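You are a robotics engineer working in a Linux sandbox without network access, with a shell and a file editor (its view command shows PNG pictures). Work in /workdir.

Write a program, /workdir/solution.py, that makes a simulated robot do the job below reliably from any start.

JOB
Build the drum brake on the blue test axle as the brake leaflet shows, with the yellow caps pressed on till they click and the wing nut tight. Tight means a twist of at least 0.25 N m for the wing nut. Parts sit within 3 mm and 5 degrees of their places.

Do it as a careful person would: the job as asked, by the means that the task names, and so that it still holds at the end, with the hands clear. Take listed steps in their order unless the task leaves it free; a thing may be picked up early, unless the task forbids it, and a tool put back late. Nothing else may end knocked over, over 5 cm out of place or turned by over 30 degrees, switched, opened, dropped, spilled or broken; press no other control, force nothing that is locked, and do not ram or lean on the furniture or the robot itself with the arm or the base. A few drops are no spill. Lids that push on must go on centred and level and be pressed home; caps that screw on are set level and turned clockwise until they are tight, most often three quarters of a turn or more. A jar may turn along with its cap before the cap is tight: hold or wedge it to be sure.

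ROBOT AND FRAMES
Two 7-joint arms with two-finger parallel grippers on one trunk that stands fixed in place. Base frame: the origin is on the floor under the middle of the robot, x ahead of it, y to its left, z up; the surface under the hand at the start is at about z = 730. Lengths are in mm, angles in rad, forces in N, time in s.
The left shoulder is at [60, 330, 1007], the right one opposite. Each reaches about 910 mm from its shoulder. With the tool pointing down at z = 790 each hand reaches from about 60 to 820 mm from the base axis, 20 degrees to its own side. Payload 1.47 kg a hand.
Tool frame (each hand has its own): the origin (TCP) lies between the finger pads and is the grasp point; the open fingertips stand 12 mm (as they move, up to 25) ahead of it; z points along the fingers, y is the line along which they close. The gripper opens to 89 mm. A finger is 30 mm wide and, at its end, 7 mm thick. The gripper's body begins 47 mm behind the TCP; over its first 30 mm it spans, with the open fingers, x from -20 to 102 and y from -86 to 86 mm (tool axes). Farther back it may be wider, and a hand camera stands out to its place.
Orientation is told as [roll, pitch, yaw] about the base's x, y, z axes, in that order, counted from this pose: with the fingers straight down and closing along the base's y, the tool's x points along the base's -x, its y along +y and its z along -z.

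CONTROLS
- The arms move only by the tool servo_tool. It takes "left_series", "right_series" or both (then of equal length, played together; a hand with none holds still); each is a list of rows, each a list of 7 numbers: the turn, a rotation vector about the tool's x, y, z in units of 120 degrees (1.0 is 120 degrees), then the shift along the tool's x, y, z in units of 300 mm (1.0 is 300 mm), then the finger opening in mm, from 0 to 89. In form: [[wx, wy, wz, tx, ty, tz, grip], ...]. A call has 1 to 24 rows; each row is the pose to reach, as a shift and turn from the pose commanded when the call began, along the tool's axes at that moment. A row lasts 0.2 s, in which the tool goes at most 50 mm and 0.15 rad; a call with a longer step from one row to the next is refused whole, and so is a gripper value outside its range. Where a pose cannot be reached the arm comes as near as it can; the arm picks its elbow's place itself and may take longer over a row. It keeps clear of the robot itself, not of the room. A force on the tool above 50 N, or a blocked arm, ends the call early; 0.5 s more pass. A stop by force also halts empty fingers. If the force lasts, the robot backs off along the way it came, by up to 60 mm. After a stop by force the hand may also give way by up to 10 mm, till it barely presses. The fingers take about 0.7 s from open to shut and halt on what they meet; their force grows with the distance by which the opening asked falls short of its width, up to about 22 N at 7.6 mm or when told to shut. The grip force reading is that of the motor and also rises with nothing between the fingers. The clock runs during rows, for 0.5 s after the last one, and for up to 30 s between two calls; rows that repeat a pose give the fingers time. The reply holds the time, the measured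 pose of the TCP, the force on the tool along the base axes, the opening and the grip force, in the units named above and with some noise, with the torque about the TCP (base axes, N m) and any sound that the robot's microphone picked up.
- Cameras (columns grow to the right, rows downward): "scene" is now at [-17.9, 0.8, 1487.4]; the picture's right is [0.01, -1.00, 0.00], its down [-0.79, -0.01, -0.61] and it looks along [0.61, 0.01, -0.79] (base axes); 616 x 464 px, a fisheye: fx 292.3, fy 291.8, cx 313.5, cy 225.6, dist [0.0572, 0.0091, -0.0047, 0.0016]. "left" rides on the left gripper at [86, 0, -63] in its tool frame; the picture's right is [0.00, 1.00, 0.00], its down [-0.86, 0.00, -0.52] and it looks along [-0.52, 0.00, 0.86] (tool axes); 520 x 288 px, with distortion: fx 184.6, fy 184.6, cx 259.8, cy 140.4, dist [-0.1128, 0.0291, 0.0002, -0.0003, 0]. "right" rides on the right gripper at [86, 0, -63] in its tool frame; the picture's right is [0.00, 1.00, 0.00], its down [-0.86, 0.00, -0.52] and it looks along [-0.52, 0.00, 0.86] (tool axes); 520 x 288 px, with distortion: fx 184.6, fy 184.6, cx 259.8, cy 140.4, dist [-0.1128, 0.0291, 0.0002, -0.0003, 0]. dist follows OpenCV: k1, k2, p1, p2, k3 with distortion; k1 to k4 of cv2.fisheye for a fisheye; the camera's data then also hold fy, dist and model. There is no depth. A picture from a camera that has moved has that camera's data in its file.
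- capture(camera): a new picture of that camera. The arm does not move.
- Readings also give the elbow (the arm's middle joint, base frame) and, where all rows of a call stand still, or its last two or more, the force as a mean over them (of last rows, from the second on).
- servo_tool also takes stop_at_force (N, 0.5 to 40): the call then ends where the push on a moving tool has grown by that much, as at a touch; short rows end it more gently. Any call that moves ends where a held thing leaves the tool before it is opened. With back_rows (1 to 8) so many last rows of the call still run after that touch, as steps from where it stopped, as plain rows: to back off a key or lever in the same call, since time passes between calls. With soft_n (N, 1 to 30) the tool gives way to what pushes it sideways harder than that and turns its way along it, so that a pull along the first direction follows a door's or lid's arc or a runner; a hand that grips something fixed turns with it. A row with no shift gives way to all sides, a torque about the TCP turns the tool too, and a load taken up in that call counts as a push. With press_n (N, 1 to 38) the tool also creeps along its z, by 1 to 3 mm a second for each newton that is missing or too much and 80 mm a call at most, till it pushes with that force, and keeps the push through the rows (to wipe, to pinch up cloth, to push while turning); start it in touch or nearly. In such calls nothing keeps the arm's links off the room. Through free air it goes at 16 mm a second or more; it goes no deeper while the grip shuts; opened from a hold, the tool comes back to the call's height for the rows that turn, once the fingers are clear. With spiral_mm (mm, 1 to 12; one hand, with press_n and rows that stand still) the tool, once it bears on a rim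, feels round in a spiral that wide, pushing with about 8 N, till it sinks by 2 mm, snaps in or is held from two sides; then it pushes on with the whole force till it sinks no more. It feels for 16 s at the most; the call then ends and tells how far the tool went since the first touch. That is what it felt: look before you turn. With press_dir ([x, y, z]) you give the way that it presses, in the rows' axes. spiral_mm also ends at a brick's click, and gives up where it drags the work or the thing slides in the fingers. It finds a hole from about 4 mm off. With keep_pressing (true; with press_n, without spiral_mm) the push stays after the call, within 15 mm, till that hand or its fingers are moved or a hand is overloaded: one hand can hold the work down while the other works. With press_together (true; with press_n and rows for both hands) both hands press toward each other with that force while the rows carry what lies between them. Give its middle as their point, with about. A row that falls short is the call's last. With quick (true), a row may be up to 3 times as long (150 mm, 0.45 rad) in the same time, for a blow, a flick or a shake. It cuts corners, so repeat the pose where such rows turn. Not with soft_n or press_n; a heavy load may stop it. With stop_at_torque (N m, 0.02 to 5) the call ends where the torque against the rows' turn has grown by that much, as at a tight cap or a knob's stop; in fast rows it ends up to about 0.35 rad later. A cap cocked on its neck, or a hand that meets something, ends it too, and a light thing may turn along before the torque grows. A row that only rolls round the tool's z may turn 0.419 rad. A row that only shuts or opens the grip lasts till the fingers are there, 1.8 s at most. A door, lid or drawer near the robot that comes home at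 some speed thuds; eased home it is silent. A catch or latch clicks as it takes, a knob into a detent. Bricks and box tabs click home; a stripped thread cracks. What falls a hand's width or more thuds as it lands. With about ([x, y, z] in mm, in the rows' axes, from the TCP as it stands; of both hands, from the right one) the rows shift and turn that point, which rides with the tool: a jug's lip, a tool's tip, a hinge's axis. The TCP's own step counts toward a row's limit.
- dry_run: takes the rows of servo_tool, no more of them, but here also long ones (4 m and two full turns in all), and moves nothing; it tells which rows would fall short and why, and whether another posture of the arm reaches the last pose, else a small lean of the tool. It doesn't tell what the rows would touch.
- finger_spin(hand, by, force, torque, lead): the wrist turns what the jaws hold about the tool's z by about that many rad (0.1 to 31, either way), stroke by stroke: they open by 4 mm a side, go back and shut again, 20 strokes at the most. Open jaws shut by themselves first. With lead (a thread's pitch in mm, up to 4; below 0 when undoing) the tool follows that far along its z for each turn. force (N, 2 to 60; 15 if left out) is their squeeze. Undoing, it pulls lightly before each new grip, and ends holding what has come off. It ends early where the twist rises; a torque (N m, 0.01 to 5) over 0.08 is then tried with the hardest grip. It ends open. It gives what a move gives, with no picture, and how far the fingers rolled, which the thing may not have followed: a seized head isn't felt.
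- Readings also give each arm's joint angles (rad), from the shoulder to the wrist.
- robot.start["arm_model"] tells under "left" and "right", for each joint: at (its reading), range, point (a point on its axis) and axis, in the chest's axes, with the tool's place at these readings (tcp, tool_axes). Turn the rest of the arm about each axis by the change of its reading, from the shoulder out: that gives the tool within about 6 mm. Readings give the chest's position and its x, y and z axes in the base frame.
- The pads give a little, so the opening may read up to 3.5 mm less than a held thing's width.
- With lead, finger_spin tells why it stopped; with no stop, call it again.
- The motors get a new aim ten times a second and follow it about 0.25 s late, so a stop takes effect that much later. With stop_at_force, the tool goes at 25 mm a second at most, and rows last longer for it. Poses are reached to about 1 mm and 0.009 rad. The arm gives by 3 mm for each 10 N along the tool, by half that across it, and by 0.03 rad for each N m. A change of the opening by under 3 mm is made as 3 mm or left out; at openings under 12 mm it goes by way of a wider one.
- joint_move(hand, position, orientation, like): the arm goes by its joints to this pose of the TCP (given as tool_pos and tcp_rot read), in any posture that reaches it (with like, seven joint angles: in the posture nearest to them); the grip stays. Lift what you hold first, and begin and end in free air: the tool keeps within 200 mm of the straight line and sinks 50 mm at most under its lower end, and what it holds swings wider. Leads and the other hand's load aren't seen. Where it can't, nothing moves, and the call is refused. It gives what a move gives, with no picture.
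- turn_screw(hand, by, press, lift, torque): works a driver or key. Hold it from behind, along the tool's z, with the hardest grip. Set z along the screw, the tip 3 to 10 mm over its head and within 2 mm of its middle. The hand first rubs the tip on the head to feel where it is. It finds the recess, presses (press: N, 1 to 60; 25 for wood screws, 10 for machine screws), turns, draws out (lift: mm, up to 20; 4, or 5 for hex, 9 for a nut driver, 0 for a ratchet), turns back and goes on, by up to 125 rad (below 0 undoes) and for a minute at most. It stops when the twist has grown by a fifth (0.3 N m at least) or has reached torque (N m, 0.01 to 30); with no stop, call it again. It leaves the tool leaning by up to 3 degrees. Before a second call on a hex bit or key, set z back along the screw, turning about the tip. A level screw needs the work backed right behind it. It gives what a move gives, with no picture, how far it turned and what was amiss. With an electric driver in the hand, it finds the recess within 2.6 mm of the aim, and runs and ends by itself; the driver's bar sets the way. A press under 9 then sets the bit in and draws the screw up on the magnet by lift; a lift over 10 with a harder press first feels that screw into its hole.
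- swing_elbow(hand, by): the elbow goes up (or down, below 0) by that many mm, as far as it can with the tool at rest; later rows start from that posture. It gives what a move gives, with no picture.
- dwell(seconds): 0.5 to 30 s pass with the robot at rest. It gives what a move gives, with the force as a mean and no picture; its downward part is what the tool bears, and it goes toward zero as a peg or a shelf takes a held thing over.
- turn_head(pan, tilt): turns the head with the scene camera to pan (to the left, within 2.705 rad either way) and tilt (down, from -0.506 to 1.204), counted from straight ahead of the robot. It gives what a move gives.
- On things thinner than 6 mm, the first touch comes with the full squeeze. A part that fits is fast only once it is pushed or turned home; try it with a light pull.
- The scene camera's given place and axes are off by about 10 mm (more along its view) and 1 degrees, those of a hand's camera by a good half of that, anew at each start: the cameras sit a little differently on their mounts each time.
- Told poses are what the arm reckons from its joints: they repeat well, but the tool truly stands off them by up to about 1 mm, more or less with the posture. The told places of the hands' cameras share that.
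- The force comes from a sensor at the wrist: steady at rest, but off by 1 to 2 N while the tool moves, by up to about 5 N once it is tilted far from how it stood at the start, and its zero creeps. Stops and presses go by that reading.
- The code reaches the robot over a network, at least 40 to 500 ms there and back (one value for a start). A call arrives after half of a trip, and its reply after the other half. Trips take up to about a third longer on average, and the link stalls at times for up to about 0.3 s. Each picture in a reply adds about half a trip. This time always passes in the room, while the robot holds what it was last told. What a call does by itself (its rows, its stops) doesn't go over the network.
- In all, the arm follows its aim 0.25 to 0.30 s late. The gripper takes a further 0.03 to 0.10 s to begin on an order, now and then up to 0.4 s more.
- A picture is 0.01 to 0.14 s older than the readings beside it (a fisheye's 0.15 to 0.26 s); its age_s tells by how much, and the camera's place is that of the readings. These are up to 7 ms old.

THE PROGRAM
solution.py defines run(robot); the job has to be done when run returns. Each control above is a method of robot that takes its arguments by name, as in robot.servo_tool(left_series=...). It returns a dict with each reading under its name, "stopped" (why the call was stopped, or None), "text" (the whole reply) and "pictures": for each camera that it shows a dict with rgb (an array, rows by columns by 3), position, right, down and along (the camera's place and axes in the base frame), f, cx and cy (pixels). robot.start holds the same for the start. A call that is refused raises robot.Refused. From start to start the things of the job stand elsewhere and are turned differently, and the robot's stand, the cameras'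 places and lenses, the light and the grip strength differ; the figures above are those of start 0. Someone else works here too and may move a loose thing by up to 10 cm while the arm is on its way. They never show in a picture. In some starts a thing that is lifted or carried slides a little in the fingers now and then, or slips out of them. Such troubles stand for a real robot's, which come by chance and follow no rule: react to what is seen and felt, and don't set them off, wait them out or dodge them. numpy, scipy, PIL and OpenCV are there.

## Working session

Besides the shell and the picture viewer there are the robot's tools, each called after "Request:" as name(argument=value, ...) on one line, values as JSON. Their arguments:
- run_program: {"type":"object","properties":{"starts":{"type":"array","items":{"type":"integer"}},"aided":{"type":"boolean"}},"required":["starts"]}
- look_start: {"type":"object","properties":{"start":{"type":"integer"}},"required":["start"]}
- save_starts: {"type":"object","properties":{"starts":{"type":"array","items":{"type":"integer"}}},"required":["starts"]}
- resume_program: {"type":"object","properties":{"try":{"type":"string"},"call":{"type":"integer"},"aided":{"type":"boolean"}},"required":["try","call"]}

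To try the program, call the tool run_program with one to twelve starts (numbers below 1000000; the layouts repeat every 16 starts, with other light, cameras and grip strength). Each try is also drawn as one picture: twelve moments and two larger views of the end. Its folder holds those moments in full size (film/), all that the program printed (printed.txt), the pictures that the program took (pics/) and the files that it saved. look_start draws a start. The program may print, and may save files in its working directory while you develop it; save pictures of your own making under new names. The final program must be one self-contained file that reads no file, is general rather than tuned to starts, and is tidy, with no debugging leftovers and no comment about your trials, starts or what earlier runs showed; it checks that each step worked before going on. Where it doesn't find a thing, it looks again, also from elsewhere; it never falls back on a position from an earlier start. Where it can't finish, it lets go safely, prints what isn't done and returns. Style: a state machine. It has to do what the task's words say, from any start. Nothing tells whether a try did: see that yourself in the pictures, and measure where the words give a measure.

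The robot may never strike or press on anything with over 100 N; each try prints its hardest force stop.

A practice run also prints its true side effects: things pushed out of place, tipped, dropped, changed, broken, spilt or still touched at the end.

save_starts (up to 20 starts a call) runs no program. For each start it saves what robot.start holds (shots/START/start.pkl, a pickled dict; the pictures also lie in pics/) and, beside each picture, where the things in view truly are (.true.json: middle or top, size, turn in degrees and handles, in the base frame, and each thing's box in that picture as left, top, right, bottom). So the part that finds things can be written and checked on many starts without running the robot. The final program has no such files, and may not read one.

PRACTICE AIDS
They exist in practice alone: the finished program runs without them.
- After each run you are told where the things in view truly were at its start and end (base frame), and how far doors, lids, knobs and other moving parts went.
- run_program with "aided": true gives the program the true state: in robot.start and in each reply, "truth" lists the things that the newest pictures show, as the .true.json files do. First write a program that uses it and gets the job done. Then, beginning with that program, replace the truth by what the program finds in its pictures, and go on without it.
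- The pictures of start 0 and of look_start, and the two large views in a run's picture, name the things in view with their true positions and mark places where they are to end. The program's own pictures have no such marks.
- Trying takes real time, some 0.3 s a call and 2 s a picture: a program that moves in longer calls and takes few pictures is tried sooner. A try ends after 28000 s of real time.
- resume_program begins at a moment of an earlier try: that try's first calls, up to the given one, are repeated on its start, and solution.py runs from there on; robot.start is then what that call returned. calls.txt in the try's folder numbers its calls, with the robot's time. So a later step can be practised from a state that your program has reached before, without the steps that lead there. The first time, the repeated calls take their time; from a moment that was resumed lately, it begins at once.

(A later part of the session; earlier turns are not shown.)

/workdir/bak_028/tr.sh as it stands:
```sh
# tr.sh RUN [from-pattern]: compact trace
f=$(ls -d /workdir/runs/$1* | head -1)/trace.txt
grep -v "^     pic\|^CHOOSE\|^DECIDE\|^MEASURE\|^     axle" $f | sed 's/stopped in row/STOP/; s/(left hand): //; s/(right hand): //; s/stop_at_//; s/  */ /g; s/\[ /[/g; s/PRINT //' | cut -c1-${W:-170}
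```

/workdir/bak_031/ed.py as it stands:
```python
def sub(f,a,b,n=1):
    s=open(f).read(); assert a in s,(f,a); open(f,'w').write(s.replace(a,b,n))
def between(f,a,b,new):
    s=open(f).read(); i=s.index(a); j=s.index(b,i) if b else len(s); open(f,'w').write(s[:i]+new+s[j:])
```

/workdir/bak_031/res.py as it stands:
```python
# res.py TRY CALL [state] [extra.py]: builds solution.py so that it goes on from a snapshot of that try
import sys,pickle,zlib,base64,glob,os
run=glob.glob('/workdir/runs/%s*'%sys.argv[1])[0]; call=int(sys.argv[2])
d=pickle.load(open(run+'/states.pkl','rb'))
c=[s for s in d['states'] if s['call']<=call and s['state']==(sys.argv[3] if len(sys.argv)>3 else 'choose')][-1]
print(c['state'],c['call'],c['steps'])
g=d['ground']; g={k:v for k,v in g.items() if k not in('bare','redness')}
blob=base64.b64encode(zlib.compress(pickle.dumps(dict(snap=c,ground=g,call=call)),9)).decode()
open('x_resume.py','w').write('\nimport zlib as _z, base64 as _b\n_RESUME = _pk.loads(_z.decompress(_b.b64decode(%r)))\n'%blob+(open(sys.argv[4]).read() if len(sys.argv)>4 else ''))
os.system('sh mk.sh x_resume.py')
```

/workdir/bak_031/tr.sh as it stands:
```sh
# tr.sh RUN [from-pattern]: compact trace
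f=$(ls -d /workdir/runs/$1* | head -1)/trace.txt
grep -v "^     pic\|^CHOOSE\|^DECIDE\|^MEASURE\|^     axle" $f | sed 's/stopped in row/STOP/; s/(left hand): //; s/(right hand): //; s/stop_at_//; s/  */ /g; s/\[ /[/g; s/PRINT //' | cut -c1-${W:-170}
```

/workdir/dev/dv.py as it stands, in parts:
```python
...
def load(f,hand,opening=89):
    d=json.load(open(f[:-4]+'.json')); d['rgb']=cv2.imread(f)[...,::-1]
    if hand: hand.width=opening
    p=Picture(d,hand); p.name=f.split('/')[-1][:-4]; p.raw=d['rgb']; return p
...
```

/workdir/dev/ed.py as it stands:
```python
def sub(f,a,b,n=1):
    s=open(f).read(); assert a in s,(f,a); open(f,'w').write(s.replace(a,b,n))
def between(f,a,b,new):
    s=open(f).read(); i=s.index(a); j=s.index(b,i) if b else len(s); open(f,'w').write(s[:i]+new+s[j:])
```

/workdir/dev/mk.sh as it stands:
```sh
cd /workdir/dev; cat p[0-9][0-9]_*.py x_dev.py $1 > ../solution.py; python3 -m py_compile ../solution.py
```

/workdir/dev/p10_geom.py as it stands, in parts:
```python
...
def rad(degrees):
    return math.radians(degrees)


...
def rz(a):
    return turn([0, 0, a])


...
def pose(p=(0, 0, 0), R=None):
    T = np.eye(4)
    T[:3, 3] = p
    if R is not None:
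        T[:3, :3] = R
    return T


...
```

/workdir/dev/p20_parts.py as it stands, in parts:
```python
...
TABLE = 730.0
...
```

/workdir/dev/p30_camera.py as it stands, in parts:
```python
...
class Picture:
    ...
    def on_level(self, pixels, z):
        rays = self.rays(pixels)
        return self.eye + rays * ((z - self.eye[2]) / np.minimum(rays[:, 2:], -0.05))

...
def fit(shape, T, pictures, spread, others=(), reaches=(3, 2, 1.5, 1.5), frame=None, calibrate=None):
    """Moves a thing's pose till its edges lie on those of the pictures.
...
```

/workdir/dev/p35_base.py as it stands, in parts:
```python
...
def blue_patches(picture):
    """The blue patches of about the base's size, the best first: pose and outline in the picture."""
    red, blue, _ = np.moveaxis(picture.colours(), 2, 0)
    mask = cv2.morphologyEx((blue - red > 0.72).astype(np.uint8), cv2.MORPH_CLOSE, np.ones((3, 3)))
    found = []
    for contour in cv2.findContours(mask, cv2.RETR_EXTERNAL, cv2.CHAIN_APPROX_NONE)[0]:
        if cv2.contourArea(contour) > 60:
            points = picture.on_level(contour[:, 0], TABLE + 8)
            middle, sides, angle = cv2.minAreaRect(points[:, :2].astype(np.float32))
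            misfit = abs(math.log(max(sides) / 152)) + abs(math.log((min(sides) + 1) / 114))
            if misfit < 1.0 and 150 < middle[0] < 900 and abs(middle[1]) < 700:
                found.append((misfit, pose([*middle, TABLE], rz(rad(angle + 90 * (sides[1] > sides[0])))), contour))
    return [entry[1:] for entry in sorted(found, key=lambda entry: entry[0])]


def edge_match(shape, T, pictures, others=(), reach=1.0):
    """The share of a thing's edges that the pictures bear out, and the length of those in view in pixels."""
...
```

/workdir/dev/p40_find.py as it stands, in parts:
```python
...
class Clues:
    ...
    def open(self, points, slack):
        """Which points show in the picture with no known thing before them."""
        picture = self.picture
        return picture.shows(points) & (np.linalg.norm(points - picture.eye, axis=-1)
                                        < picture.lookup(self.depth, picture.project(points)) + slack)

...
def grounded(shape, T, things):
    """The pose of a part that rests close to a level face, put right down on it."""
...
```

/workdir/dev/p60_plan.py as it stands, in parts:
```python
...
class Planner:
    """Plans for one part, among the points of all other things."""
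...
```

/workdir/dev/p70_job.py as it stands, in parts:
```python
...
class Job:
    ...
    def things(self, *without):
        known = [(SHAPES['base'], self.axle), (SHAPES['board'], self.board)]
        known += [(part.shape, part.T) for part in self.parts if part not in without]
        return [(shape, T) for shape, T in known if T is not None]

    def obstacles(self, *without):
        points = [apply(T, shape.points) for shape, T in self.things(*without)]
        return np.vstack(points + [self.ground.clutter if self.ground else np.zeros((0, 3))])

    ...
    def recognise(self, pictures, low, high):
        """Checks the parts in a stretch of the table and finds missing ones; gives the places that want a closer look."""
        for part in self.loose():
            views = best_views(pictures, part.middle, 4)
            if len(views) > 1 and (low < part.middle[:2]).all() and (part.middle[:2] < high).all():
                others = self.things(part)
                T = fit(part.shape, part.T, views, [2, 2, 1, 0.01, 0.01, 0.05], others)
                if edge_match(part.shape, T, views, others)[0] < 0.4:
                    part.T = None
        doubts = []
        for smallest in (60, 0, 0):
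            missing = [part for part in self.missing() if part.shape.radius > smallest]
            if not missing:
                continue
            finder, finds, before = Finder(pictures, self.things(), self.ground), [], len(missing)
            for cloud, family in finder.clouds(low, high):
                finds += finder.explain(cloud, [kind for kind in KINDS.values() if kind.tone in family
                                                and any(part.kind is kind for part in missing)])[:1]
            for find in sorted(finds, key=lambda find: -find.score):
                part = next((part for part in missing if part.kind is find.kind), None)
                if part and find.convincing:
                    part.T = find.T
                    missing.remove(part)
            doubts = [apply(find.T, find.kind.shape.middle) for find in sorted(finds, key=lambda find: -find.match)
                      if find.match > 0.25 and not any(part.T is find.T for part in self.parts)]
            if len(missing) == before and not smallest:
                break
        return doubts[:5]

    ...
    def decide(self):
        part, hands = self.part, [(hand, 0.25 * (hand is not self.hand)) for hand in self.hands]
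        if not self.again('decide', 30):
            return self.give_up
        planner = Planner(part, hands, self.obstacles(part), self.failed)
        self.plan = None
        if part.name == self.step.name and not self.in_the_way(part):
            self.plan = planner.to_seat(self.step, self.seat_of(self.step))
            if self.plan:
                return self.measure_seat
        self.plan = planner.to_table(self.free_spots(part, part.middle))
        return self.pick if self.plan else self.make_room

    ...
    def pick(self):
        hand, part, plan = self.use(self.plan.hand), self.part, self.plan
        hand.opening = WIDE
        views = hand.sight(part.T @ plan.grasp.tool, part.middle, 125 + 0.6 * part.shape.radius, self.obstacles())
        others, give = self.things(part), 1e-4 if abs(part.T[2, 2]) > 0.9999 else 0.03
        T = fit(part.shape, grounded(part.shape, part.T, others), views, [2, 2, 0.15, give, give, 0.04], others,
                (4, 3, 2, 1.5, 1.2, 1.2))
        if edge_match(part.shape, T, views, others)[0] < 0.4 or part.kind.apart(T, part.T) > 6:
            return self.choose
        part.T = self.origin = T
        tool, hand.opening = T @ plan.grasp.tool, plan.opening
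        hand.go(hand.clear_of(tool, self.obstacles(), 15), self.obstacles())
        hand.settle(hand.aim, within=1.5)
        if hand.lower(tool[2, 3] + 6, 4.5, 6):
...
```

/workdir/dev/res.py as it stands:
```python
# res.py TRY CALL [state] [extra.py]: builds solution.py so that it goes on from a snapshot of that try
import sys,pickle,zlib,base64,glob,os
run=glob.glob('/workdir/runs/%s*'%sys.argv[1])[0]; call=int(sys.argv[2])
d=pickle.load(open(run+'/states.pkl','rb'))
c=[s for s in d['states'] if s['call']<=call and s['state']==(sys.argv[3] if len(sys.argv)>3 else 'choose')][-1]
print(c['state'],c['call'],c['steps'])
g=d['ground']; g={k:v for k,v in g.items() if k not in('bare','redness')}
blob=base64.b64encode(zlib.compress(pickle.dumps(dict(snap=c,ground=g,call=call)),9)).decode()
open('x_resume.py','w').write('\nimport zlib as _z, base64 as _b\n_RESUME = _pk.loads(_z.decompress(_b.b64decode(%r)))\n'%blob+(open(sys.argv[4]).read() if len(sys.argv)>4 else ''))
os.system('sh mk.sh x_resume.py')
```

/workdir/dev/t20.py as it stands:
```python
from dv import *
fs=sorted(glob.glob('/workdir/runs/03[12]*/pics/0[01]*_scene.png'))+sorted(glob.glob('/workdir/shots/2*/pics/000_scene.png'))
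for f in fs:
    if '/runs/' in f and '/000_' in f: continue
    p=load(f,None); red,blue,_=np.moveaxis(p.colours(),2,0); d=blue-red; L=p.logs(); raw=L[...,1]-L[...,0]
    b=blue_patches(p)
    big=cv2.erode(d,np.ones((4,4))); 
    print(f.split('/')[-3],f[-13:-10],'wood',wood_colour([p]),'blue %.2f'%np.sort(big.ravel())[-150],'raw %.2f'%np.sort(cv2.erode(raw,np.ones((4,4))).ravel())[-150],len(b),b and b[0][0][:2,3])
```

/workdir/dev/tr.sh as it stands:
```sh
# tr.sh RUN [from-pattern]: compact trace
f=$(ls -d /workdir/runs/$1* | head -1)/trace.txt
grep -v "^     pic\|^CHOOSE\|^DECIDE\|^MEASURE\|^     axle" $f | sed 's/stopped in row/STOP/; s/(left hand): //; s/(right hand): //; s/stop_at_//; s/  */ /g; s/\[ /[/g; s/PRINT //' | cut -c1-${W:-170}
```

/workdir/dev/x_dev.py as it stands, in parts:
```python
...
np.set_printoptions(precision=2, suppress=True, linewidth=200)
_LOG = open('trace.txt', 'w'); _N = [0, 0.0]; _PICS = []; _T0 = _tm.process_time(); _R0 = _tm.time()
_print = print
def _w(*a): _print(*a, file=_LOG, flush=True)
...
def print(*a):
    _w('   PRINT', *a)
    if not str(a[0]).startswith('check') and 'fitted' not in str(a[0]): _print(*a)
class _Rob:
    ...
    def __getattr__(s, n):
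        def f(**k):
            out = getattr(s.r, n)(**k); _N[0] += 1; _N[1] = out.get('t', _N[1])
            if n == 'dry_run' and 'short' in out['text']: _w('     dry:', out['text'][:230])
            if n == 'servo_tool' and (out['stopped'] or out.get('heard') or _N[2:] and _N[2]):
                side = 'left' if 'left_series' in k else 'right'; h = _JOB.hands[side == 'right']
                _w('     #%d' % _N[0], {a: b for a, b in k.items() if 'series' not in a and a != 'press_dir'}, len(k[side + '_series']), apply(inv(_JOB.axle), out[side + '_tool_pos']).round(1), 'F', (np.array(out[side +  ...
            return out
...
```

```bash
cd /workdir/dev; cat > e3.py <<'EOF'
from ed import *
f='p35_base.py'
between(f,"    mask = cv2.morphologyEx((blue - red","    return [entry[1:]",'''    found = []
    for limit in (0.72, 0.6, 0.5):
        mask = cv2.morphologyEx((blue - red > limit).astype(np.uint8), cv2.MORPH_CLOSE, np.ones((3, 3)))
        for contour in cv2.findContours(mask, cv2.RETR_EXTERNAL, cv2.CHAIN_APPROX_NONE)[0]:
            if cv2.contourArea(contour) > 60:
                points = picture.on_level(contour[:, 0], TABLE + 8)
                middle, sides, angle = cv2.minAreaRect(points[:, :2].astype(np.float32))
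                misfit = abs(math.log(max(sides) / 152)) + abs(math.log((min(sides) + 1) / 114))
                if misfit < 1.0 and 150 < middle[0] < 900 and abs(middle[1]) < 700:
                    T = pose([*middle, TABLE], rz(rad(angle + 90 * (sides[1] > sides[0]))))
                    found.append((misfit - limit, T, contour))
''')
f='p70_job.py'
sub(f,'''        planner = Planner(part, hands, self.obstacles(part), self.failed)
''','''        part.T = grounded(part.shape, part.T, self.things(part))
        planner = Planner(part, hands, self.obstacles(part), self.failed)
''')
sub(f,"T = fit(part.shape, grounded(part.shape, part.T, others), views,","T = fit(part.shape, part.T, views,")
EOF
python3 e3.py; sed -i 's/len(b),b and b\[0\]\[0\]\[:2,3\]/len(b),[x[0][:2,3].round() for x in b]/' t20.py; timeout 300 python3 t20.py | sed 's/array//g' | cut -c1-14,45-160; W=220 sh tr.sh 032_start280 | grep -n -B12 -A12 "out of reach" | grep -v "cloud" | cut -c1-220 | head -70
```

```text
031_start256 0ue 0.95 raw 0.46 3 [([453.,  41.]), ([452.,  42.]), ([453.,  41.])]
031_start257 0ue 0.71 raw 0.33 2 [([421., -13.]), ([423., -12.])]
031_start257 0ue 0.71 raw 0.33 3 [([421.,  -9.]), ([422.,  -9.]), ([404., -21.])]
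031_start259 0ue 0.91 raw 0.43 3 [([414.,  86.]), ([412.,  86.]), ([414.,  86.])]
031_start260 0ue 0.83 raw 0.51 3 [([601.,   5.]), ([603.,   4.]), ([601.,   5.])]
031_start261 0ue 0.79 raw 0.40 3 [([495., -77.]), ([495., -77.]), ([495., -76.])]
031_start262 0ue 0.91 raw 0.44 3 [([448., 135.]), ([448., 135.]), ([448., 135.])]
031_start264 0ue 0.88 raw 0.44 3 [([583., -92.]), ([582., -93.]), ([584., -92.])]
031_start266 0ue 0.89 raw 0.44 3 [([567.,   3.]), ([569.,   3.]), ([569.,   3.])]
032_start274 0ue 0.79 raw 0.42 3 [([417.,  -7.]), ([417.,  -6.]), ([417.,  -6.])]
032_start279 0ue 0.69 raw 0.34 2 [([491.,  -6.]), ([491.,  -6.])]
032_start279 0ue 0.71 raw 0.35 2 [([482.,  -9.]), ([483.,  -8.])]
032_start279 0ue 0.71 raw 0.35 3 [([501.,  -5.]), ([501.,  -6.]), ([501., -14.])]
032_start280 0ue 0.82 raw 0.37 3 [([549., -66.]), ([549., -65.]), ([550., -64.])]
032_start281 0ue 0.85 raw 0.54 3 [([638.,  91.]), ([637.,  90.]), ([637.,  91.])]
032_start283 0ue 0.69 raw 0.34 2 [([510.,  90.]), ([510.,  89.])]
032_start283 0ue 0.68 raw 0.34 2 [([511.,  92.]), ([512.,  92.])]
032_start283 0ue 0.70 raw 0.34 2 [([507.,  86.]), ([508.,  86.])]
032_start283 0ue 0.69 raw 0.33 2 [([510.,  90.]), ([510.,  89.])]
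032_start284 0ue 1.00 raw 0.49 3 [([580.,  -4.]), ([582.,  -3.]), ([581.,  -3.])]
032_start285 0ue 0.96 raw 0.49 3 [([451., -17.]), ([452., -16.]), ([452., -16.])]
032_start287 0ue 0.76 raw 0.41 3 [([508., -60.]), ([509., -59.]), ([509., -58.])]
2 000 wood [ 0 0.59 3 [([412., -15.]), ([413., -14.]), ([413., -14.])]
200 000 wood [aw 0.49 3 [([553., -65.]), ([553., -65.]), ([553., -65.])]
201 000 wood [aw 0.32 3 [([601., 113.]), ([601., 113.]), ([601., 112.])]
202 000 wood [aw 0.44 4 [([552., -48.]), ([552., -48.]), ([553., -48.]), ([ 245., -590.])]
203 000 wood [aw 0.41 3 [([507.,  82.]), ([508.,  82.]), ([507.,  67.])]
204 000 wood [aw 0.41 3 [([589.,  -3.]), ([589.,  -3.]), ([589.,  -2.])]
205 000 wood [aw 0.44 3 [([449.,  -6.]), ([449.,  -6.]), ([450.,  -6.])]
206 000 wood [aw 0.41 3 [([469.,  83.]), ([470.,  82.]), ([470.,  83.])]
207 000 wood [aw 0.55 3 [([512., -70.]), ([511., -69.]), ([511., -69.])]
208 000 wood [aw 0.40 3 [([450.,  19.]), ([450.,  20.]), ([450.,  20.])]
209 000 wood [aw 0.49 3 [([409., -15.]), ([409., -14.]), ([409., -14.])]
210 000 wood [aw 0.42 3 [([418., -14.]), ([418., -14.]), ([417., -21.])]
211 000 wood [aw 0.49 3 [([395.,  77.]), ([395.,  77.]), ([396.,  77.])]
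212 000 wood [aw 0.51 3 [([585., -13.]), ([584., -13.]), ([584., -13.])]
213 000 wood [aw 0.32 2 [([502., -87.]), ([503., -86.])]
214 000 wood [aw 0.53 3 [([472., 146.]), ([472., 146.]), ([472., 146.])]
215 000 wood [aw 0.40 3 [([512.,  -3.]), ([513.,  -3.]), ([513.,  -2.])]
216 000 wood [aw 0.40 3 [([559., -65.]), ([559., -65.]), ([560., -65.])]
217 000 wood [aw 0.43 3 [([606.,  87.]), ([605.,  86.]), ([606.,  86.])]
218 000 wood [aw 0.39 3 [([558., -17.]), ([559., -17.]), ([559., -17.])]
219 000 wood [aw 0.42 3 [([528.,  53.]), ([528.,  53.]), ([528.,  54.])]
349- dry: right hand would fall short: row 1, 2, 3, 4, 5, 6, 7, 8, 9, 10, 11, 12 (row 1: joint 6, 7 at its end (1 is at the shoulder); short by 4.0 mm and 0.087 rad; another posture of the arm reaches the last pose)
350- dry: right hand would fall short: row 1, 2, 3, 4, 5, 6, 7, 8, 9, 10, 11, 12 (row 1: joint 6, 7 at its end (1 is at the shoulder); short by 3.0 mm and 0.087 rad; another posture of the arm reaches the last pose)
351- dry: right hand would fall short: row 1, 2, 3, 4, 5, 6, 7, 8, 9, 10, 11, 12 (row 1: joint 6, 7 at its end (1 is at the shoulder); short by 3.0 mm and 0.07 rad; another posture of the arm reaches the last pose)
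352- dry: right hand would fall short: row 1, 2, 3, 4, 5, 6, 7, 8, 9, 10, 11, 12 (row 1: joint 6, 7 at its end (1 is at the shoulder); short by 5.0 mm and 0.105 rad; another posture of the arm reaches the last pose)
353- dry: right hand would fall short: row 1, 2, 3, 4, 5, 6, 7, 8, 9 (row 1: joint 6, 7 at its end (1 is at the shoulder); short by 4.0 mm and 0.087 rad; another posture of the arm reaches the last pose)
354- dry: right hand would fall short: row 1, 2, 3, 4, 5, 6, 7, 8, 9, 10, 11 (row 1: joint 6, 7 at its end (1 is at the shoulder); short by 4.0 mm and 0.087 rad; another posture of the arm reaches the last pose)
355- near washer score 1937 match 0.78 moved 0.6 [620.4 -203. 747.8][-0. 0. 0.]
356- plan right cost 0.33 w 29.6 open 43.6 39.6 fall 2.1 tool [0. 0. 22.4][0. 0. 180.] goal None
357- dry: right hand would fall short: row 2, 3, 4 (row 2: joint 6, 7 at its end (1 is at the shoulder); short by 21.0 mm and 0.0 rad; another posture of the arm reaches the last pose)
358- dry: right hand would fall short: row 2, 3, 4 (row 2: joint 6, 7 at its end (1 is at the shoulder); short by 21.0 mm and 0.0 rad; another posture of the arm reaches the last pose)
359- dry: right hand would fall short: row 2, 3, 4 (row 2: joint 6, 7 at its end (1 is at the shoulder); short by 21.0 mm and 0.0 rad; another posture of the arm reaches the last pose)
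360- dry: right hand would fall short: row 1 (row 1: joint 6, 7 at its end (1 is at the shoulder); short by 5.0 mm and 0.0 rad; another posture of the arm reaches the last pose)
361: measure_seat: out of reach
362-RECOVER #931 t1361 cpu283 washer [-2.1 -1.21 1.71]
363-INSPECT #935 t1370 cpu283 washer 
364- dry: right hand would fall short: row 1, 2, 3, 4, 5, 6, 7, 8, 9, 10, 11 (row 1: joint 6, 7 at its end (1 is at the shoulder); short by 3.0 mm and 0.087 rad; another posture of the arm reaches the last pose)
365- dry: right hand would fall short: row 1, 2, 3, 4, 5, 6, 7, 8, 9, 10, 11, 12 (row 1: joint 6, 7 at its end (1 is at the shoulder); short by 3.0 mm and 0.07 rad; another posture of the arm reaches the last pose)
366- dry: right hand would fall short: row 1, 2, 3, 4, 5, 6, 7, 8, 9, 10, 11, 12 (row 1: joint 6, 7 at its end (1 is at the shoulder); short by 2.0 mm and 0.07 rad; another posture of the arm reaches the last pose)
367- dry: right hand would fall short: row 1, 2, 3, 4, 5 (row 1: joint 6, 7 at its end (1 is at the shoulder); short by 4.0 mm and 0.052 rad; another posture of the arm reaches the last pose)
368- dry: right hand would fall short: row 1, 2, 3, 4, 5, 6, 7 (row 1: joint 6, 7 at its end (1 is at the shoulder); short by 4.0 mm and 0.052 rad; another posture of the arm reaches the last pose)
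369- dry: right hand would fall short: row 1, 2, 3, 4, 5, 6, 7 (row 1: joint 6, 7 at its end (1 is at the shoulder); short by 4.0 mm and 0.087 rad; another posture of the arm reaches the last pose)
370- dry: right hand would fall short: row 1, 2, 3, 4, 5, 6, 7, 8, 9 (row 1: joint 6, 7 at its end (1 is at the shoulder); short by 4.0 mm and 0.087 rad; another posture of the arm reaches the last pose)
371- dry: right hand would fall short: row 1, 2, 3, 4, 5, 6, 7, 8, 9, 10, 11 (row 1: joint 6, 7 at its end (1 is at the shoulder); short by 5.0 mm and 0.087 rad; another posture of the arm reaches the last pose)
372- near washer score 1909 match 0.76 moved 0.2 [620.4 -203.2 747.9][0. 0. 0.1]
373- plan right cost 0.48 w 29.6 open 43.6 39.6 fall 2.1 tool [0. 0. 22.4][0. 0. -30.] goal None
374- dry: right hand would fall short: row 12 (row 12: joint 6 at its end (1 is at the shoulder); short by 19.0 mm and 0.209 rad; another posture of the arm reaches the last pose)
375- dry: right hand would fall short: row 12 (row 12: joint 6 at its end (1 is at the shoulder); short by 9.0 mm and 0.087 rad; another posture of the arm reaches the last pose)
376- dry: right hand would fall short: row 3, 4 (row 3: joint 6 at its end (1 is at the shoulder); short by 37.0 mm and 0.0 rad; another posture of the arm reaches the last pose)
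377- dry: right hand would fall short: row 3 (row 3: joint 6 at its end (1 is at the shoulder); short by 36.0 mm and 0.0 rad; another posture of the arm reaches the last pose)
378- dry: right hand would fall short: row 1 (row 1: joint 6 at its end (1 is at the shoulder); short by 8.0 mm and 0.0 rad; another posture of the arm reaches the last pose)
379: measure_seat: out of reach
380-RECOVER #966 t1399 cpu287 washer [-2.39 -1.35 1.81]
381- dry: right hand would fall short: row 1 (row 1: joint 6 at its end (1 is at the shoulder); short by 7.0 mm and 0.0 rad; another posture of the arm reaches the last pose)
382-AUDIT #971 t1405 cpu287 washer 
383-INSPECT #971 t1405 cpu287 washer 
384- near washer score 1747 match 0.71 moved 0.5 [620.7 -203. 748.3][-0. 0. 0.]
385- plan right cost 0.63 w 29.6 open 43.6 39.6 fall 2.1 tool [0. 0. 22.4][0. 0. -150.] goal None
386-PICK #993 t1443 cpu292 washer [0.25 0.51 0.31]
387- held w 30.0 grasp err [0.1 -0.06 -0.09 -0. 0. -0. ]
388-EXTRACT #1011 t1463 cpu293 washer 
389-INSERT #1011 t1463 cpu293 washer 
390- #1013 {} 14 [-0.3 -0.1 139. ] F [0.1 0.1 -0.4] M [-20. 10. 10.] w 30.0 
391- check held washer [0.61 269.87] 3 [0.67 0.19 0.32 0.76 0.57] [-0.15 0.32 -0.6 -0. 0.04 0. ]
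```

```bash
cd /workdir/dev; W=200 sh tr.sh 032_start280 | grep -v "cloud\|^ #[0-9]* {}\|check held\|^EXTRACT" | uniq -w 30 | sed -n '/^PICK.*drum/,/^AUDIT #971/p' | cut -c1-200; grep -n "joint_move" /workdir/runs/032_start280/calls.txt | cut -c1-260; grep -n -i "force" /workdir/runs/032_start280/calls.txt | grep -v "stop_at_force" | head
```

```text
PICK #851 t1270 cpu275 drum [3.04 -1.24 -1.71]
 held w 29.7 grasp err [0.31 -0.04 -0.41 -0. 0. -0. ]
INSERT #868 t1288 cpu275 drum 
 #874 {'force': 3.5} 9 [-0.3 -0.4 134.6] F [0.3 0.3 -0.2] M [-30. 50. 0.] w 29.7 
 #875 {'force': 7} 4 [-0.5 -0.3 123.9] F [0.4 0.3 -0.1] M [-30. 60. 0.] w 29.7 
 #876 {'force': 7} 8 [-0.5 -0.2 117.4] F [0.1 0.2 0. ] M [-20. 20. 0.] w 29.7 
 #877 {'force': 7} 4 [-0.9 -0.1 106.7] F [-0.1 0. -0.1] M [-40. 10. 0.] w 29.7 
 #878 {'force': 5} 5 [-0.5 -0.1 104.3] F [0.1 0.3 2.8] M [-80. 30. 10.] w 29.7 
INSPECT #881 t1310 cpu276 drum 
 dry: right hand would fall short: row 11, 12 (row 11: joint 6 at its end (1 is at the shoulder); short by 25.0 mm and 0.0 rad; another posture of the arm reaches the last pose)
 near drum score 18975 match 0.80 moved 0.9 [560.5 -49.4 770. ][0. 0. -18.1]
CHECK #899 t1330 cpu278 drum 
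 check drum [-0.61 0.19 0.23 -0. 0. 1.25]
 drum fitted
INSPECT #899 t1330 cpu278 washer 
 dry: right hand would fall short: row 11, 12 (row 11: the arm is stretched; short by 10.0 mm and 0.0 rad; another posture of the arm reaches the last pose)
 near washer score 1937 match 0.78 moved 0.6 [620.4 -203. 747.8][-0. 0. 0.]
 plan right cost 0.33 w 29.6 open 43.6 39.6 fall 2.1 tool [0. 0. 22.4][0. 0. 180.] goal None
 dry: right hand would fall short: row 2, 3, 4 (row 2: joint 6, 7 at its end (1 is at the shoulder); short by 21.0 mm and 0.0 rad; another posture of the arm reaches the last pose)
 measure_seat: out of reach
RECOVER #931 t1361 cpu283 washer [-2.1 -1.21 1.71]
INSPECT #935 t1370 cpu283 washer 
 dry: right hand would fall short: row 1, 2, 3, 4, 5, 6, 7, 8, 9, 10, 11 (row 1: joint 6, 7 at its end (1 is at the shoulder); short by 3.0 mm and 0.087 rad; another posture of the arm reaches the las
 near washer score 1909 match 0.76 moved 0.2 [620.4 -203.2 747.9][0. 0. 0.1]
 plan right cost 0.48 w 29.6 open 43.6 39.6 fall 2.1 tool [0. 0. 22.4][0. 0. -30.] goal None
 dry: right hand would fall short: row 12 (row 12: joint 6 at its end (1 is at the shoulder); short by 19.0 mm and 0.209 rad; another posture of the arm reaches the last pose)
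 measure_seat: out of reach
RECOVER #966 t1399 cpu287 washer [-2.39 -1.35 1.81]
 dry: right hand would fall short: row 1 (row 1: joint 6 at its end (1 is at the shoulder); short by 7.0 mm and 0.0 rad; another posture of the arm reaches the last pose)
AUDIT #971 t1405 cpu287 washer 
139:139 235.0 s joint_move
971:971 1405.4 s joint_move
974:974 1414.8 s joint_move
```

```bash
cd /workdir/dev; W=200 sh tr.sh 032_start280 | grep -v "cloud\|check held\|^EXTRACT" | uniq -w 30 | grep -n -B14 -A14 "slipped" | cut -c1-200; grep -E "^ +#.*STOP|stopped" /workdir/runs/032_start280/trace.txt | grep -v "force': [3-7]\|torque\|spiral" | cut -c1-200
```

```text
1-FIND_BASE #0 t0 cpu0 
2-SURVEY #6 t9 cpu0 
3-INSPECT #104 t117 cpu163 cap 
4- near cap score 803 match 0.78 moved 0.4 [537.6 -68.7 738.1][-0. 0. -14.4]
5- plan right cost 1.64 w 14.6 open 28.6 24.6 fall 0.0 tool [-2.8 -10.6 27.6][0. 0. 75.] goal [456.4 18.6 730. ][-0. 0. 15.6]
6-PICK #113 t163 cpu202 cap [1.48 0.99 -1.22]
7- held w 14.9 grasp err [0.09 -0.04 0.47 -0. 0. 0. ]
8-SET_DOWN #132 t215 cpu202 cap 
9- #134 {} 15 [-57.9 -103.7 37.3] F [-0.3 0. 0. ] M [0. -30. 0.] w 0.0 
10-LOSE #134 t219 cpu202 cap 
11: the cap slipped out
12-SEARCH #135 t221 cpu202 cap 
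13- #137 {} 24 [298.9 -233.3 268.8] F [-0.2 -0.3 0. ] M [30. -10. -10.] w 88.8 thud 
14-AUDIT #151 t253 cpu204 cap 
15-INSPECT #151 t253 cpu204 plate 
16- near plate score 41409 match 0.73 moved 0.5 [470. 145.7 730.3][0. -0. -144.7]
17- plan left cost 0.38 w 27.6 open 41.6 37.6 fall 1.6 tool [0. 0. 31.9][0. 0. -112.5] goal None
18-PICK #172 t281 cpu205 plate [3.06 -1.15 -1.84]
19- held w 25.9 grasp err [-0.42 -0. -0.45 -0. 0.01 -0. ]
20-INSERT #192 t303 cpu206 plate 
21- #194 {} 13 [0.6 0.1 148.3] F [-0.3 -0.1 -2.9] M [20. -30. 0.] w 25.9 
22- #196 {} 2 [1. -0. 141.7] F [-0.5 -0.3 -3. ] M [40. -60. 0.] w 25.9 
23- #197 {} 2 [0. 0.2 142.1] F [-0.3 -0.3 -2.8] M [60. -40. 0.] w 25.9 
24- #198 {'force': 3.5} 9 [-0.2 -0. 134.7] F [0.1 0.1 0.2] M [-10. 20. 0.] w 25.9 
25- #199 {'force': 7} 15 [0.1 0.2 80.1] F [-0.5 0.1 -0.1] M [-40. 20. 0.] w 25.9 
```

```bash
cd /workdir/runs/032_start280; grep -n "stopped\|thud" trace.txt | cut -c1-200; sed -n '/^LOSE #134/,/^AUDIT #151/p' trace.txt | cut -c1-220; sed -n 130,140p calls.txt; grep -n "near cap" trace.txt
```

```text
67:     #137 {} 24 [ 298.9 -233.3  268.8] F [-0.2 -0.3  0. ] M [ 30. -10. -10.] w 88.8  thud 
137:     #249 {'stop_at_force': 3.5} 8 [242.4 -79.6  29.2] F [ 0.  -0.2  1. ] M [ 0. 10.  0.] w 20.8 stopped in row 6 (right hand): the force  
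167:     #298 {'stop_at_force': 3.5} 9 [ 24.5 -41.2  76.2] F [ 0.2 -0.7  1.7] M [  0. -30. -30.] w 20.0 stopped in row 6 (right hand): the force  
168:     #299 {'press_n': 8, 'spiral_mm': 4} 3 [ 27.3 -42.   61.4] F [-0.2 -1.   2.3] M [ 20. -20. -40.] w 20.0 stopped in row 3 (right hand): it sank a  ): it sank and bears again, or is held from tw
209:     #357 {'stop_at_force': 5} 6 [49.8  0.4 74.8] F [-0.6 -0.9  1.3] M [110.  30.  40.] w 10.0 stopped in row 5 (right hand): the force  
308:     #489 {'stop_at_force': 4} 14 [ -0.4 -14.   79.8] F [0.1 0.  0.7] M [ 10. -20.   0.] w 35.6 stopped in row 13 (right hand): the forc  
355:     #552 {'stop_at_force': 4} 14 [ 0.3 16.  79.9] F [-0.3  0.2  1.1] M [-40. -20.  10.] w 35.6 stopped in row 13 (right hand): the forc  
390:     #606 {'stop_at_force': 3.5} 9 [ 0.3 42.6 91.9] F [ 0.   0.1 -0.2] M [-20.   0.   0.] w 17.3 stopped in row 5 (right hand): the force  
391:     #607 {'press_n': 8, 'spiral_mm': 4} 3 [ 1.8 40.3 83.2] F [0.5 0.8 0. ] M [-20.  10. -10.] w 16.7 stopped in row 3 (right hand): it sank a  ): it sank and bears again, or is held from two side
462:     #712 {'stop_at_force': 3.5} 8 [ -65.5 -152.6   29.8] F [-0.3  0.   0.5] M [  0. -30.  10.] w 14.9 stopped in row 7 (right hand): the force  
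715:     #1081 {'stop_at_force': 3.5} 9 [  0.1  -0.3 134. ] F [ 0.   0.1 -0.8] M [-30.  10. -20.] w 22.7 stopped in row 5 (left hand): the force   
716:     #1082 {'press_n': 8, 'spiral_mm': 4} 3 [ -0.7  -0.8 133.1] F [ 0.4 -0.9  0.3] M [-40.  40.  20.] w 22.7 stopped in row 3 (left hand): it sank an  : it sank and bears again, or is held from tw
782:     #1147 {'stop_at_torque': 0.13} 13 [ -0.4  -0.2 122.6] F [-0.3  0.8  0.3] M [ -70.   30. -110.] w 21.3 stopped in row 5 (left hand): the torque  
LOSE #134 t219 cpu202 cap 
   PRINT the cap slipped out
SEARCH #135 t221 cpu202 cap 
     #137 {} 24 [ 298.9 -233.3  268.8] F [-0.2 -0.3  0. ] M [ 30. -10. -10.] w 88.8  thud 
     pic 142 right
     pic 145 right
     pic 148 right
     pic 151 right
     cloud 157 [407.  20. 744.] cap 845 0.57; cap 839 0.75 [405.7  20.7 743.3][-180.    -0.   179.7]
     cloud 35 [ 449. -102.  738.] cap 0 0.00; cap 0 0.00 [ 447.  -102.8  730. ][ -6.6   0.2 -14.3]
CHOOSE #151 t253 cpu204  
AUDIT #151 t253 cpu204 cap 
130 212.5 s servo_tool
131 214.0 s servo_tool
132 215.0 s servo_tool
133 215.2 s dry_run
134 219.0 s servo_tool
135 220.9 s servo_tool
136 221.2 s dry_run
137 226.8 s servo_tool
138 228.9 s servo_tool
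139 235.0 s joint_move
140 235.2 s dry_run
53:     near cap score 803 match 0.78 moved 0.4 [537.6 -68.7 738.1][ -0.    0.  -14.4]
408:     near cap score 791 match 0.73 moved 1.2 [ 447.3 -102.5  730.3][  0.    0.  -14.2]
438:     near cap score 608 match 0.82 moved 1.2 [602.1 -62.1 790.3][ 0.   0.  -0.2]
447:     near cap score 807 match 0.76 moved 12.5 [400.9  20.6 737.6][ 2.3 86.  -2.8]
471:     near cap score 870 match 0.80 moved 6.6 [417.6  14.6 730.2][-0.   0.  -0.2]
501:     near cap score 576 match 0.77 moved 1.0 [602.2 -36.1 790.6][ -0.   -0.  -89.8]
```

```bash
cd /workdir/dev; python3 - <<'EOF'
from ed import *
sub('x_dev.py',"            if n == 'dry_run' and","""            if n in ('joint_move', 'swing_elbow'): _w('    ', n, _N[0], k['hand'], out['stopped'], out[k['hand'] + '_joint angles'], out[k['hand'] + '_elbow'], out[k['hand'] + '_tool_pos'], out[k['hand'] + '_wrist_force'], out['text'][:200] if out['stopped'] else '')
            if n == 'servo_tool':
                side = 'left' if 'left_series' in k else 'right'; _print(_N[0], side, *out[side + '_joint angles'], *out[side + '_elbow'], *out[side + '_tool_pos'], *out[side + '_tcp_rot'], file=_JL, flush=True)
            if n == 'dry_run' and""")
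sub('x_dev.py',"_LOG = open('trace.txt', 'w');","_LOG = open('trace.txt', 'w'); _JL = open('joints.txt', 'w');")
EOF
cat > ex15.py <<'EOF'
def _EXTRA(j):
    old = j.check
    def chk():
        old(); return None
    j.check = chk
    return j.choose
EOF
python3 res.py 032_start280 899 choose ex15.py; python3 - <<'EOF'
import pickle
s=pickle.load(open('/workdir/shots/0/start.pkl','rb'))
for j in s['arm_model']['right']['joints'] if 'joints' in s['arm_model']['right'] else [s['arm_model']['right']]: print(j)
EOF
```

```text
choose 899 2
{'at': [1.3282, -0.70511, -0.71611, 2.06472, -0.4407, 1.64009, -2.43212], 'range': [[-3.05433, 3.05433], [-2.02458, 2.05949], [-3.05433, 3.05433], [-0.05236, 3.15905], [-3.05433, 3.05433], [-1.65806, 3.10669], [-3.05433, 3.05433]], 'point': [[60.0, -330.0, 0.0], [60.0, -330.0, 0.0], [14.4, -514.4, 223.1], [55.1, -493.4, 248.8], [332.0, -298.8, 342.5], [332.0, -298.8, 342.5], [389.6, -249.3, 245.5]], 'axis': [[0.0, 0.0, 1.0], [-0.9707, 0.2402, 0.0], [-0.1557, -0.6292, 0.7615], [-0.6122, 0.6665, 0.4255], [0.7564, 0.6504, 0.0695], [-0.652, 0.7582, 0.0001], [0.0001, 0.0002, -1.0]], 'slides': [False, False, False, False, False, False, False], 'tcp': [389.7, -249.2, 95.7], 'tool_axes': [[-1.0, -0.0007, -0.0001], [-0.0007, 1.0, 0.0002], [0.0001, 0.0002, -1.0]]}
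```

Request:
resume_program(try="032_start280", call=899)

```text
start 280: the program ran to its end; ended at 1526 s after 166 calls; force stops 0; side effects: none; picture: runs/033_start280/film.png
truly, at the start (base frame, mm): backing plate middle [460.0, 139.0, 749.0], turned -145.0 degrees; brake cam middle [549.0, -266.0, 750.0], turned -7.0 degrees; leading shoe middle [440.0, -378.0, 741.0], turned 142.0 degrees; trailing shoe middle [441.0, -197.0, 741.0], turned 135.0 degrees; return spring middle [670.0, -57.0, 735.0], turned -90.0 degrees; return spring middle [682.0, -273.0, 745.0], turned -139.0 degrees; link plate middle [624.0, -266.0, 749.0], turned -87.0 degrees; axle sleeve middle [690.0, -373.0, 754.0], turned 76.0 degrees; brake drum middle [647.0, 145.0, 756.0], turned 97.0 degrees; axle washer middle [620.0, -203.0, 749.0], turned -87.0 degrees; pin cap middle [447.0, -103.0, 736.0], turned 45.0 degrees; pin cap middle [537.0, -69.0, 744.0], turned 114.0 degrees; wing nut middle [446.0, -42.0, 742.0], turned 7.0 degrees
truly, at the end (base frame, mm): backing plate middle [560.0, -60.0, 779.0], turned -90.0 degrees; brake cam middle [518.0, -50.0, 767.0], turned -90.0 degrees; leading shoe middle [561.0, -78.0, 776.0], turned -90.0 degrees; trailing shoe middle [561.0, -21.0, 776.0], turned -90.0 degrees; return spring middle [538.0, -50.0, 780.0], turned -90.0 degrees; return spring middle [582.0, -50.0, 780.0], turned -90.0 degrees; link plate middle [601.0, -49.0, 788.0], turned -90.0 degrees; axle sleeve middle [561.0, -50.0, 790.0], turned 106.0 degrees; brake drum middle [561.0, -50.0, 796.0], turned 54.0 degrees; axle washer middle [560.0, -50.0, 823.0], turned -72.0 degrees; pin cap middle [602.0, -62.0, 796.0], turned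 44.0 degrees; pin cap middle [602.0, -36.0, 796.0], turned 95.0 degrees; wing nut middle [446.0, -42.0, 742.0], turned 7.0 degrees; brake parts board middle [625.0, -291.0, 747.0], turned -87.0 degrees; brake leaflet middle [865.0, -60.0, 863.0], turned -97.0 degrees; brown carton right bottom flap middle [435.0, 585.0, 734.0], turned to -0.0 degrees (shut 90.0, open 0.0)
truly, parts that move: brown carton right bottom flap turns from 90 (shut) to 0 (open) degrees: -0 at the start, -0 to -0 on the way, -0 at the end; brown carton back bottom flap turns from 90 (shut) to 0 (open) degrees: 0 at the start, 0 to 0 on the way, 0 at the end; brown carton right wall turns from 90 (shut) to 0 (open) degrees: 2 at the start, 2 to 2 on the way, 2 at the end; brown carton right top flap turns from 90 (shut) to 0 (open) degrees: -0 at the start, -0 to -0 on the way, -0 at the end
measure_seat: out of reach
measure_seat: out of reach
pick: out of reach
left 1 rss 205 cpu 25 real 1006 12:30
```

```bash
cd /workdir/runs/033_start280; grep -v "pic " trace.txt | uniq -w 40 | cut -c1-210 | head -50; awk '{printf "%s %s q %s %s %s %s %s %s %s elb %s %s %s tcp %s %s %s\n",$1,$2,$3,$4,$5,$6,$7,$8,$9,$10,$11,$12,$13,$14,$15}' joints.txt | head -50
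```

```text
CHOOSE #899 t0 cpu1  
INSPECT #899 t0 cpu1 washer 
     dry: right hand would fall short: row 11, 12 (row 11: the arm is stretched; short by 10.0 mm and 0.0 rad; another posture of the arm reaches the last pose)
     near washer score 1893 match 0.76 moved 0.5 [ 620.5 -203.   747.7][-0.   0.  -0.1]
DECIDE #921 t1352 cpu4 washer 
     plan right cost 0.33 w 29.6 open 43.6 39.6 fall 2.1 tool [ 0.   0.  22.4][   0.    0. -165.] goal None
MEASURE_SEAT #921 t1352 cpu6 washer 
     dry: right hand would fall short: row 2, 3, 4 (row 2: joint 6 at its end (1 is at the shoulder); short by 23.0 mm and 0.0 rad; another posture of the arm reaches the last pose)
   PRINT measure_seat: out of reach
RECOVER #931 t1361 cpu6 washer [-2.15 -1.22  1.73]
CHOOSE #935 t1368 cpu6  
INSPECT #935 t1368 cpu6 washer 
     dry: right hand would fall short: row 1, 2, 3, 4, 5, 6, 7, 8, 9, 10, 11 (row 1: joint 6, 7 at its end (1 is at the shoulder); short by 4.0 mm and 0.07 rad; another posture of the arm reaches the last pose)
     near washer score 1911 match 0.75 moved 0.2 [ 620.4 -203.1  748. ][ 0.   0.  -0.1]
DECIDE #952 t1385 cpu8 washer 
     plan right cost 0.48 w 29.6 open 43.6 39.6 fall 2.1 tool [ 0.   0.  22.4][  0.   0. 165.] goal None
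MEASURE_SEAT #952 t1385 cpu11 washer 
     dry: right hand would fall short: row 12 (row 12: joint 6, 7 at its end (1 is at the shoulder); short by 12.0 mm and 0.052 rad; another posture of the arm reaches the last pose)
   PRINT measure_seat: out of reach
RECOVER #962 t1393 cpu11 washer [-2.05 -1.2   1.71]
CHOOSE #966 t1402 cpu11  
INSPECT #966 t1402 cpu11 washer 
     dry: right hand would fall short: row 1, 2, 3, 4, 5, 6, 7, 8, 9, 10, 11 (row 1: joint 6, 7 at its end (1 is at the shoulder); short by 3.0 mm and 0.07 rad; another posture of the arm reaches the last pose)
     near washer score 1915 match 0.71 moved 0.4 [ 620.5 -203.2  747.6][ 0.   0.  -0.1]
DECIDE #980 t1420 cpu13 washer 
     plan right cost 0.63 w 29.6 open 43.6 39.6 fall 2.1 tool [ 0.   0.  22.4][  0.   0. -30.] goal None
MEASURE_SEAT #980 t1420 cpu17 washer 
     dry: right hand would fall short: row 4, 5, 6 (row 4: the arm is stretched; short by 9.0 mm and 0.017 rad; another posture of the arm reaches the last pose)
     axle [560.  -49.6 730.2][  0.    0.  -90.4] seat [ 0.  0. 92.][0. 0. 0.]
PICK #994 t1433 cpu17 washer [-2.42 -1.27  2.13]
     dry: right hand would fall short: row 6, 7, 8, 9, 10 (row 6: joint 6 at its end (1 is at the shoulder); short by 40.0 mm and 0.052 rad; another posture of the arm reaches the last pose)
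   PRINT pick: out of reach
RECOVER #1003 t1433 cpu18 washer [-2.42 -1.27  2.13]
     joint_move 1008 right None [-0.452, -0.775, 0.038, 2.527, 0.031, 1.386, -2.347] [-89.9, -254.8, 1253.2] [300.4, -430.2, 1020.4] [-0.1, 0.1, 0.4] 
CHOOSE #1008 t1448 cpu18  
AUDIT #1008 t1448 cpu18 washer 
CHOOSE #1008 t1448 cpu18  
INSPECT #1008 t1448 cpu18 washer 
     near washer score 1674 match 0.71 moved 0.3 [ 620.6 -203.1  748.2][-0.   0.   0.1]
DECIDE #1017 t1462 cpu19 washer 
     plan right cost 0.78 w 29.6 open 43.6 39.6 fall 2.1 tool [ 0.   0.  22.4][   0.    0. -135.] goal None
MEASURE_SEAT #1017 t1462 cpu23 washer 
     axle [560.6 -49.9 730.3][  0.    0.  -90.3] seat [ 0.  0. 92.][0. 0. 0.]
PICK #1027 t1477 cpu23 washer [0.2  0.52 0.38]
     held w 29.2 grasp err [-0.39 -0.02 -0.01 -0.    0.01  0.  ]
EXTRACT #1047 t1499 cpu24 washer 
INSERT #1047 t1499 cpu24 washer 
     #1049 {} 12 [ -0.6   0.9 141.2] F [-0.2 -0.1 -0.1] M [  0. -40. -10.] w 29.2   
   PRINT check held washer [  0.57 268.88] 0 [0.71 0.31 0.3  0.71 0.53] [-0.03  0.42 -0.49 -0.    0.03  0.  ]
     #1051 {} 2 [ -0.5   0.6 132.7] F [-0.2 -0.2 -0.1] M [ 10. -20.   0.] w 29.2   
901 right q -1.445 -0.363 0.794 2.133 -2.871 -1.281 0.459 elb 87.9 -256.1 1294.4 tcp 300.3 -429.9 1020.6
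906 right q -2.58 -1.306 2.005 0.735 -2.238 -1.363 0.89 elb 329.1 -216.1 1063.1 tcp 632.2 -219.3 822.4
909 right q -2.517 -1.367 1.796 0.915 -1.873 -1.58 3.058 elb 325.0 -202.0 1055.0 tcp 588.3 -196.8 818.8
920 right q -2.557 -1.0 2.07 2.098 -1.258 -1.422 0.745 elb 302.0 -224.8 1144.1 tcp 560.3 -274.1 817.7
923 right q -2.032 -1.213 1.728 1.197 -1.96 -1.562 2.557 elb 229.9 -105.1 1101.9 tcp 500.2 -48.6 880.9
926 right q -2.154 -1.22 1.726 1.192 -1.953 -1.566 2.44 elb 255.9 -127.0 1100.2 tcp 531.3 -102.5 879.9
932 right q -2.154 -1.22 1.726 1.192 -1.953 -1.566 2.44 elb 255.9 -127.0 1100.2 tcp 531.2 -102.4 879.9
933 right q -2.159 -1.21 1.714 1.175 -1.957 -1.585 2.447 elb 256.8 -128.0 1103.2 tcp 530.7 -102.2 890.3
935 right q -1.417 -0.358 0.778 2.135 -2.885 -1.278 0.475 elb 86.0 -258.1 1295.0 tcp 299.4 -429.4 1020.4
937 right q -2.569 -1.286 2.028 0.766 -2.258 -1.34 0.888 elb 327.0 -214.0 1066.9 tcp 632.3 -219.7 822.5
940 right q -2.52 -1.363 1.806 0.909 -1.887 -1.573 3.06 elb 325.2 -202.9 1055.1 tcp 588.7 -197.3 818.5
951 right q -2.567 -0.983 2.084 2.101 -1.269 -1.405 0.738 elb 301.9 -227.9 1148.0 tcp 559.8 -274.5 817.3
957 right q -2.049 -1.204 1.709 1.286 -1.958 -1.548 2.979 elb 233.1 -109.1 1105.0 tcp 508.4 -80.3 880.6
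963 right q -2.049 -1.203 1.709 1.286 -1.958 -1.548 2.979 elb 232.8 -109.0 1106.1 tcp 508.5 -80.3 880.6
964 right q -2.053 -1.194 1.698 1.269 -1.963 -1.566 2.986 elb 234.0 -111.1 1109.0 tcp 508.6 -80.2 890.6
966 right q -1.328 -0.325 0.721 2.129 -2.916 -1.272 0.522 elb 80.0 -267.1 1296.9 tcp 299.5 -429.4 1020.5
968 right q -2.592 -1.265 2.117 0.747 -2.347 -1.326 0.913 elb 328.9 -217.9 1069.0 tcp 631.3 -220.3 822.5
971 right q -2.52 -1.351 1.826 0.92 -1.901 -1.562 3.056 elb 324.1 -202.9 1058.1 tcp 588.2 -197.4 818.6
978 right q -2.51 -1.194 2.077 0.965 -2.234 -1.203 0.272 elb 313.9 -200.1 1091.1 tcp 639.3 -211.8 822.2
979 right q -2.508 -1.194 2.077 0.965 -2.234 -1.203 0.274 elb 313.9 -200.1 1091.1 tcp 639.3 -211.7 822.3
984 right q -2.416 -1.271 2.129 0.579 -2.197 -1.541 0.506 elb 305.0 -171.9 1067.0 tcp 549.6 -46.7 855.8
989 right q -2.416 -1.271 2.129 0.579 -2.197 -1.541 0.506 elb 305.0 -171.9 1067.0 tcp 549.7 -46.7 855.8
992 right q -2.416 -1.271 2.129 0.579 -2.197 -1.541 0.506 elb 305.0 -171.9 1067.0 tcp 549.7 -46.7 855.8
1004 right q -2.416 -1.271 2.129 0.579 -2.197 -1.541 0.506 elb 305.0 -171.9 1067.0 tcp 549.7 -46.7 855.8
1005 right q -2.464 -1.292 2.122 0.461 -2.183 -1.593 0.552 elb 314.0 -183.8 1061.0 tcp 550.0 -47.7 866.6
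1007 right q -1.805 -0.569 0.949 2.161 -2.676 -1.365 0.182 elb 132.1 -210.9 1270.0 tcp 299.8 -429.3 1020.4
1010 right q -0.091 0.538 0.389 1.812 -0.557 0.829 -1.562 elb 253.1 -328.0 1233.9 tcp 630.9 -219.8 820.9
1013 right q 0.15 0.469 0.099 1.859 -0.037 0.871 0.436 elb 236.0 -298.1 1245.0 tcp 587.7 -198.0 816.4
1016 right q -0.042 0.738 0.126 1.429 0.374 1.293 0.864 elb 296.1 -333.0 1187.9 tcp 621.0 -206.2 823.4
1019 right q 0.119 0.267 0.421 2.0 -0.136 0.908 -0.431 elb 180.0 -293.9 1276.9 tcp 506.3 -77.9 878.1
1022 right q 0.079 0.368 0.377 1.855 -0.162 0.955 -0.515 elb 209.1 -298.9 1263.0 tcp 559.0 -109.4 878.6
1025 right q 0.204 0.52 0.375 1.71 -0.223 0.958 -0.377 elb 240.1 -273.0 1237.2 tcp 563.7 -40.9 853.1
1029 right q -0.051 0.363 0.267 2.059 -0.141 0.738 -0.485 elb 211.9 -324.1 1263.0 tcp 560.9 -226.6 813.2
1032 right q -0.094 0.445 0.239 1.934 -0.148 0.782 -0.562 elb 232.9 -334.0 1250.1 tcp 596.6 -261.8 812.9
1035 right q 0.002 0.559 0.239 1.82 -0.18 0.787 -0.456 elb 259.0 -317.0 1228.0 tcp 613.9 -208.9 792.7
1039 right q 0.01 0.564 0.241 1.784 -0.178 0.819 -0.45 elb 260.0 -315.0 1227.1 tcp 619.3 -203.5 800.5
1040 right q 0.01 0.564 0.241 1.784 -0.178 0.819 -0.45 elb 260.0 -315.0 1227.1 tcp 619.2 -203.5 800.4
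1041 right q 0.01 0.564 0.243 1.778 -0.178 0.826 -0.452 elb 260.0 -315.0 1227.1 tcp 620.2 -203.5 802.3
1042 right q 0.019 0.611 0.23 1.785 -0.192 0.771 -0.442 elb 270.1 -314.0 1218.2 tcp 619.9 -203.1 776.7
1043 right q 0.019 0.611 0.23 1.785 -0.192 0.771 -0.442 elb 270.1 -314.0 1218.2 tcp 620.0 -203.1 777.0
1044 right q 0.019 0.613 0.23 1.785 -0.192 0.77 -0.442 elb 270.0 -314.1 1217.0 tcp 619.9 -203.1 776.0
1045 right q 0.019 0.614 0.23 1.782 -0.192 0.771 -0.442 elb 270.8 -313.9 1217.0 tcp 621.0 -203.1 775.9
1046 right q 0.021 0.625 0.229 1.782 -0.195 0.761 -0.44 elb 273.0 -314.0 1215.2 tcp 620.9 -203.0 770.4
1047 right q 0.021 0.625 0.229 1.782 -0.195 0.761 -0.44 elb 273.0 -314.0 1215.2 tcp 621.0 -203.0 770.6
1049 right q 0.202 0.476 0.363 1.717 -0.199 0.995 -0.401 elb 230.1 -276.0 1245.1 tcp 561.5 -49.3 871.5
1051 right q 0.204 0.485 0.361 1.728 -0.204 0.974 -0.398 elb 233.0 -275.0 1243.1 tcp 561.2 -49.4 863.0
1052 right q 0.204 0.489 0.36 1.728 -0.204 0.972 -0.398 elb 233.9 -275.1 1243.0 tcp 561.4 -49.3 861.3
1053 right q 0.204 0.508 0.358 1.744 -0.209 0.937 -0.403 elb 237.8 -274.2 1238.9 tcp 560.7 -49.5 846.7
1054 right q 0.204 0.508 0.358 1.744 -0.209 0.937 -0.403 elb 237.8 -274.2 1238.9 tcp 560.8 -49.4 846.7
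1055 right q 0.202 0.501 0.36 1.742 -0.206 0.946 -0.405 elb 236.9 -275.2 1240.1 tcp 560.6 -49.4 850.9
```

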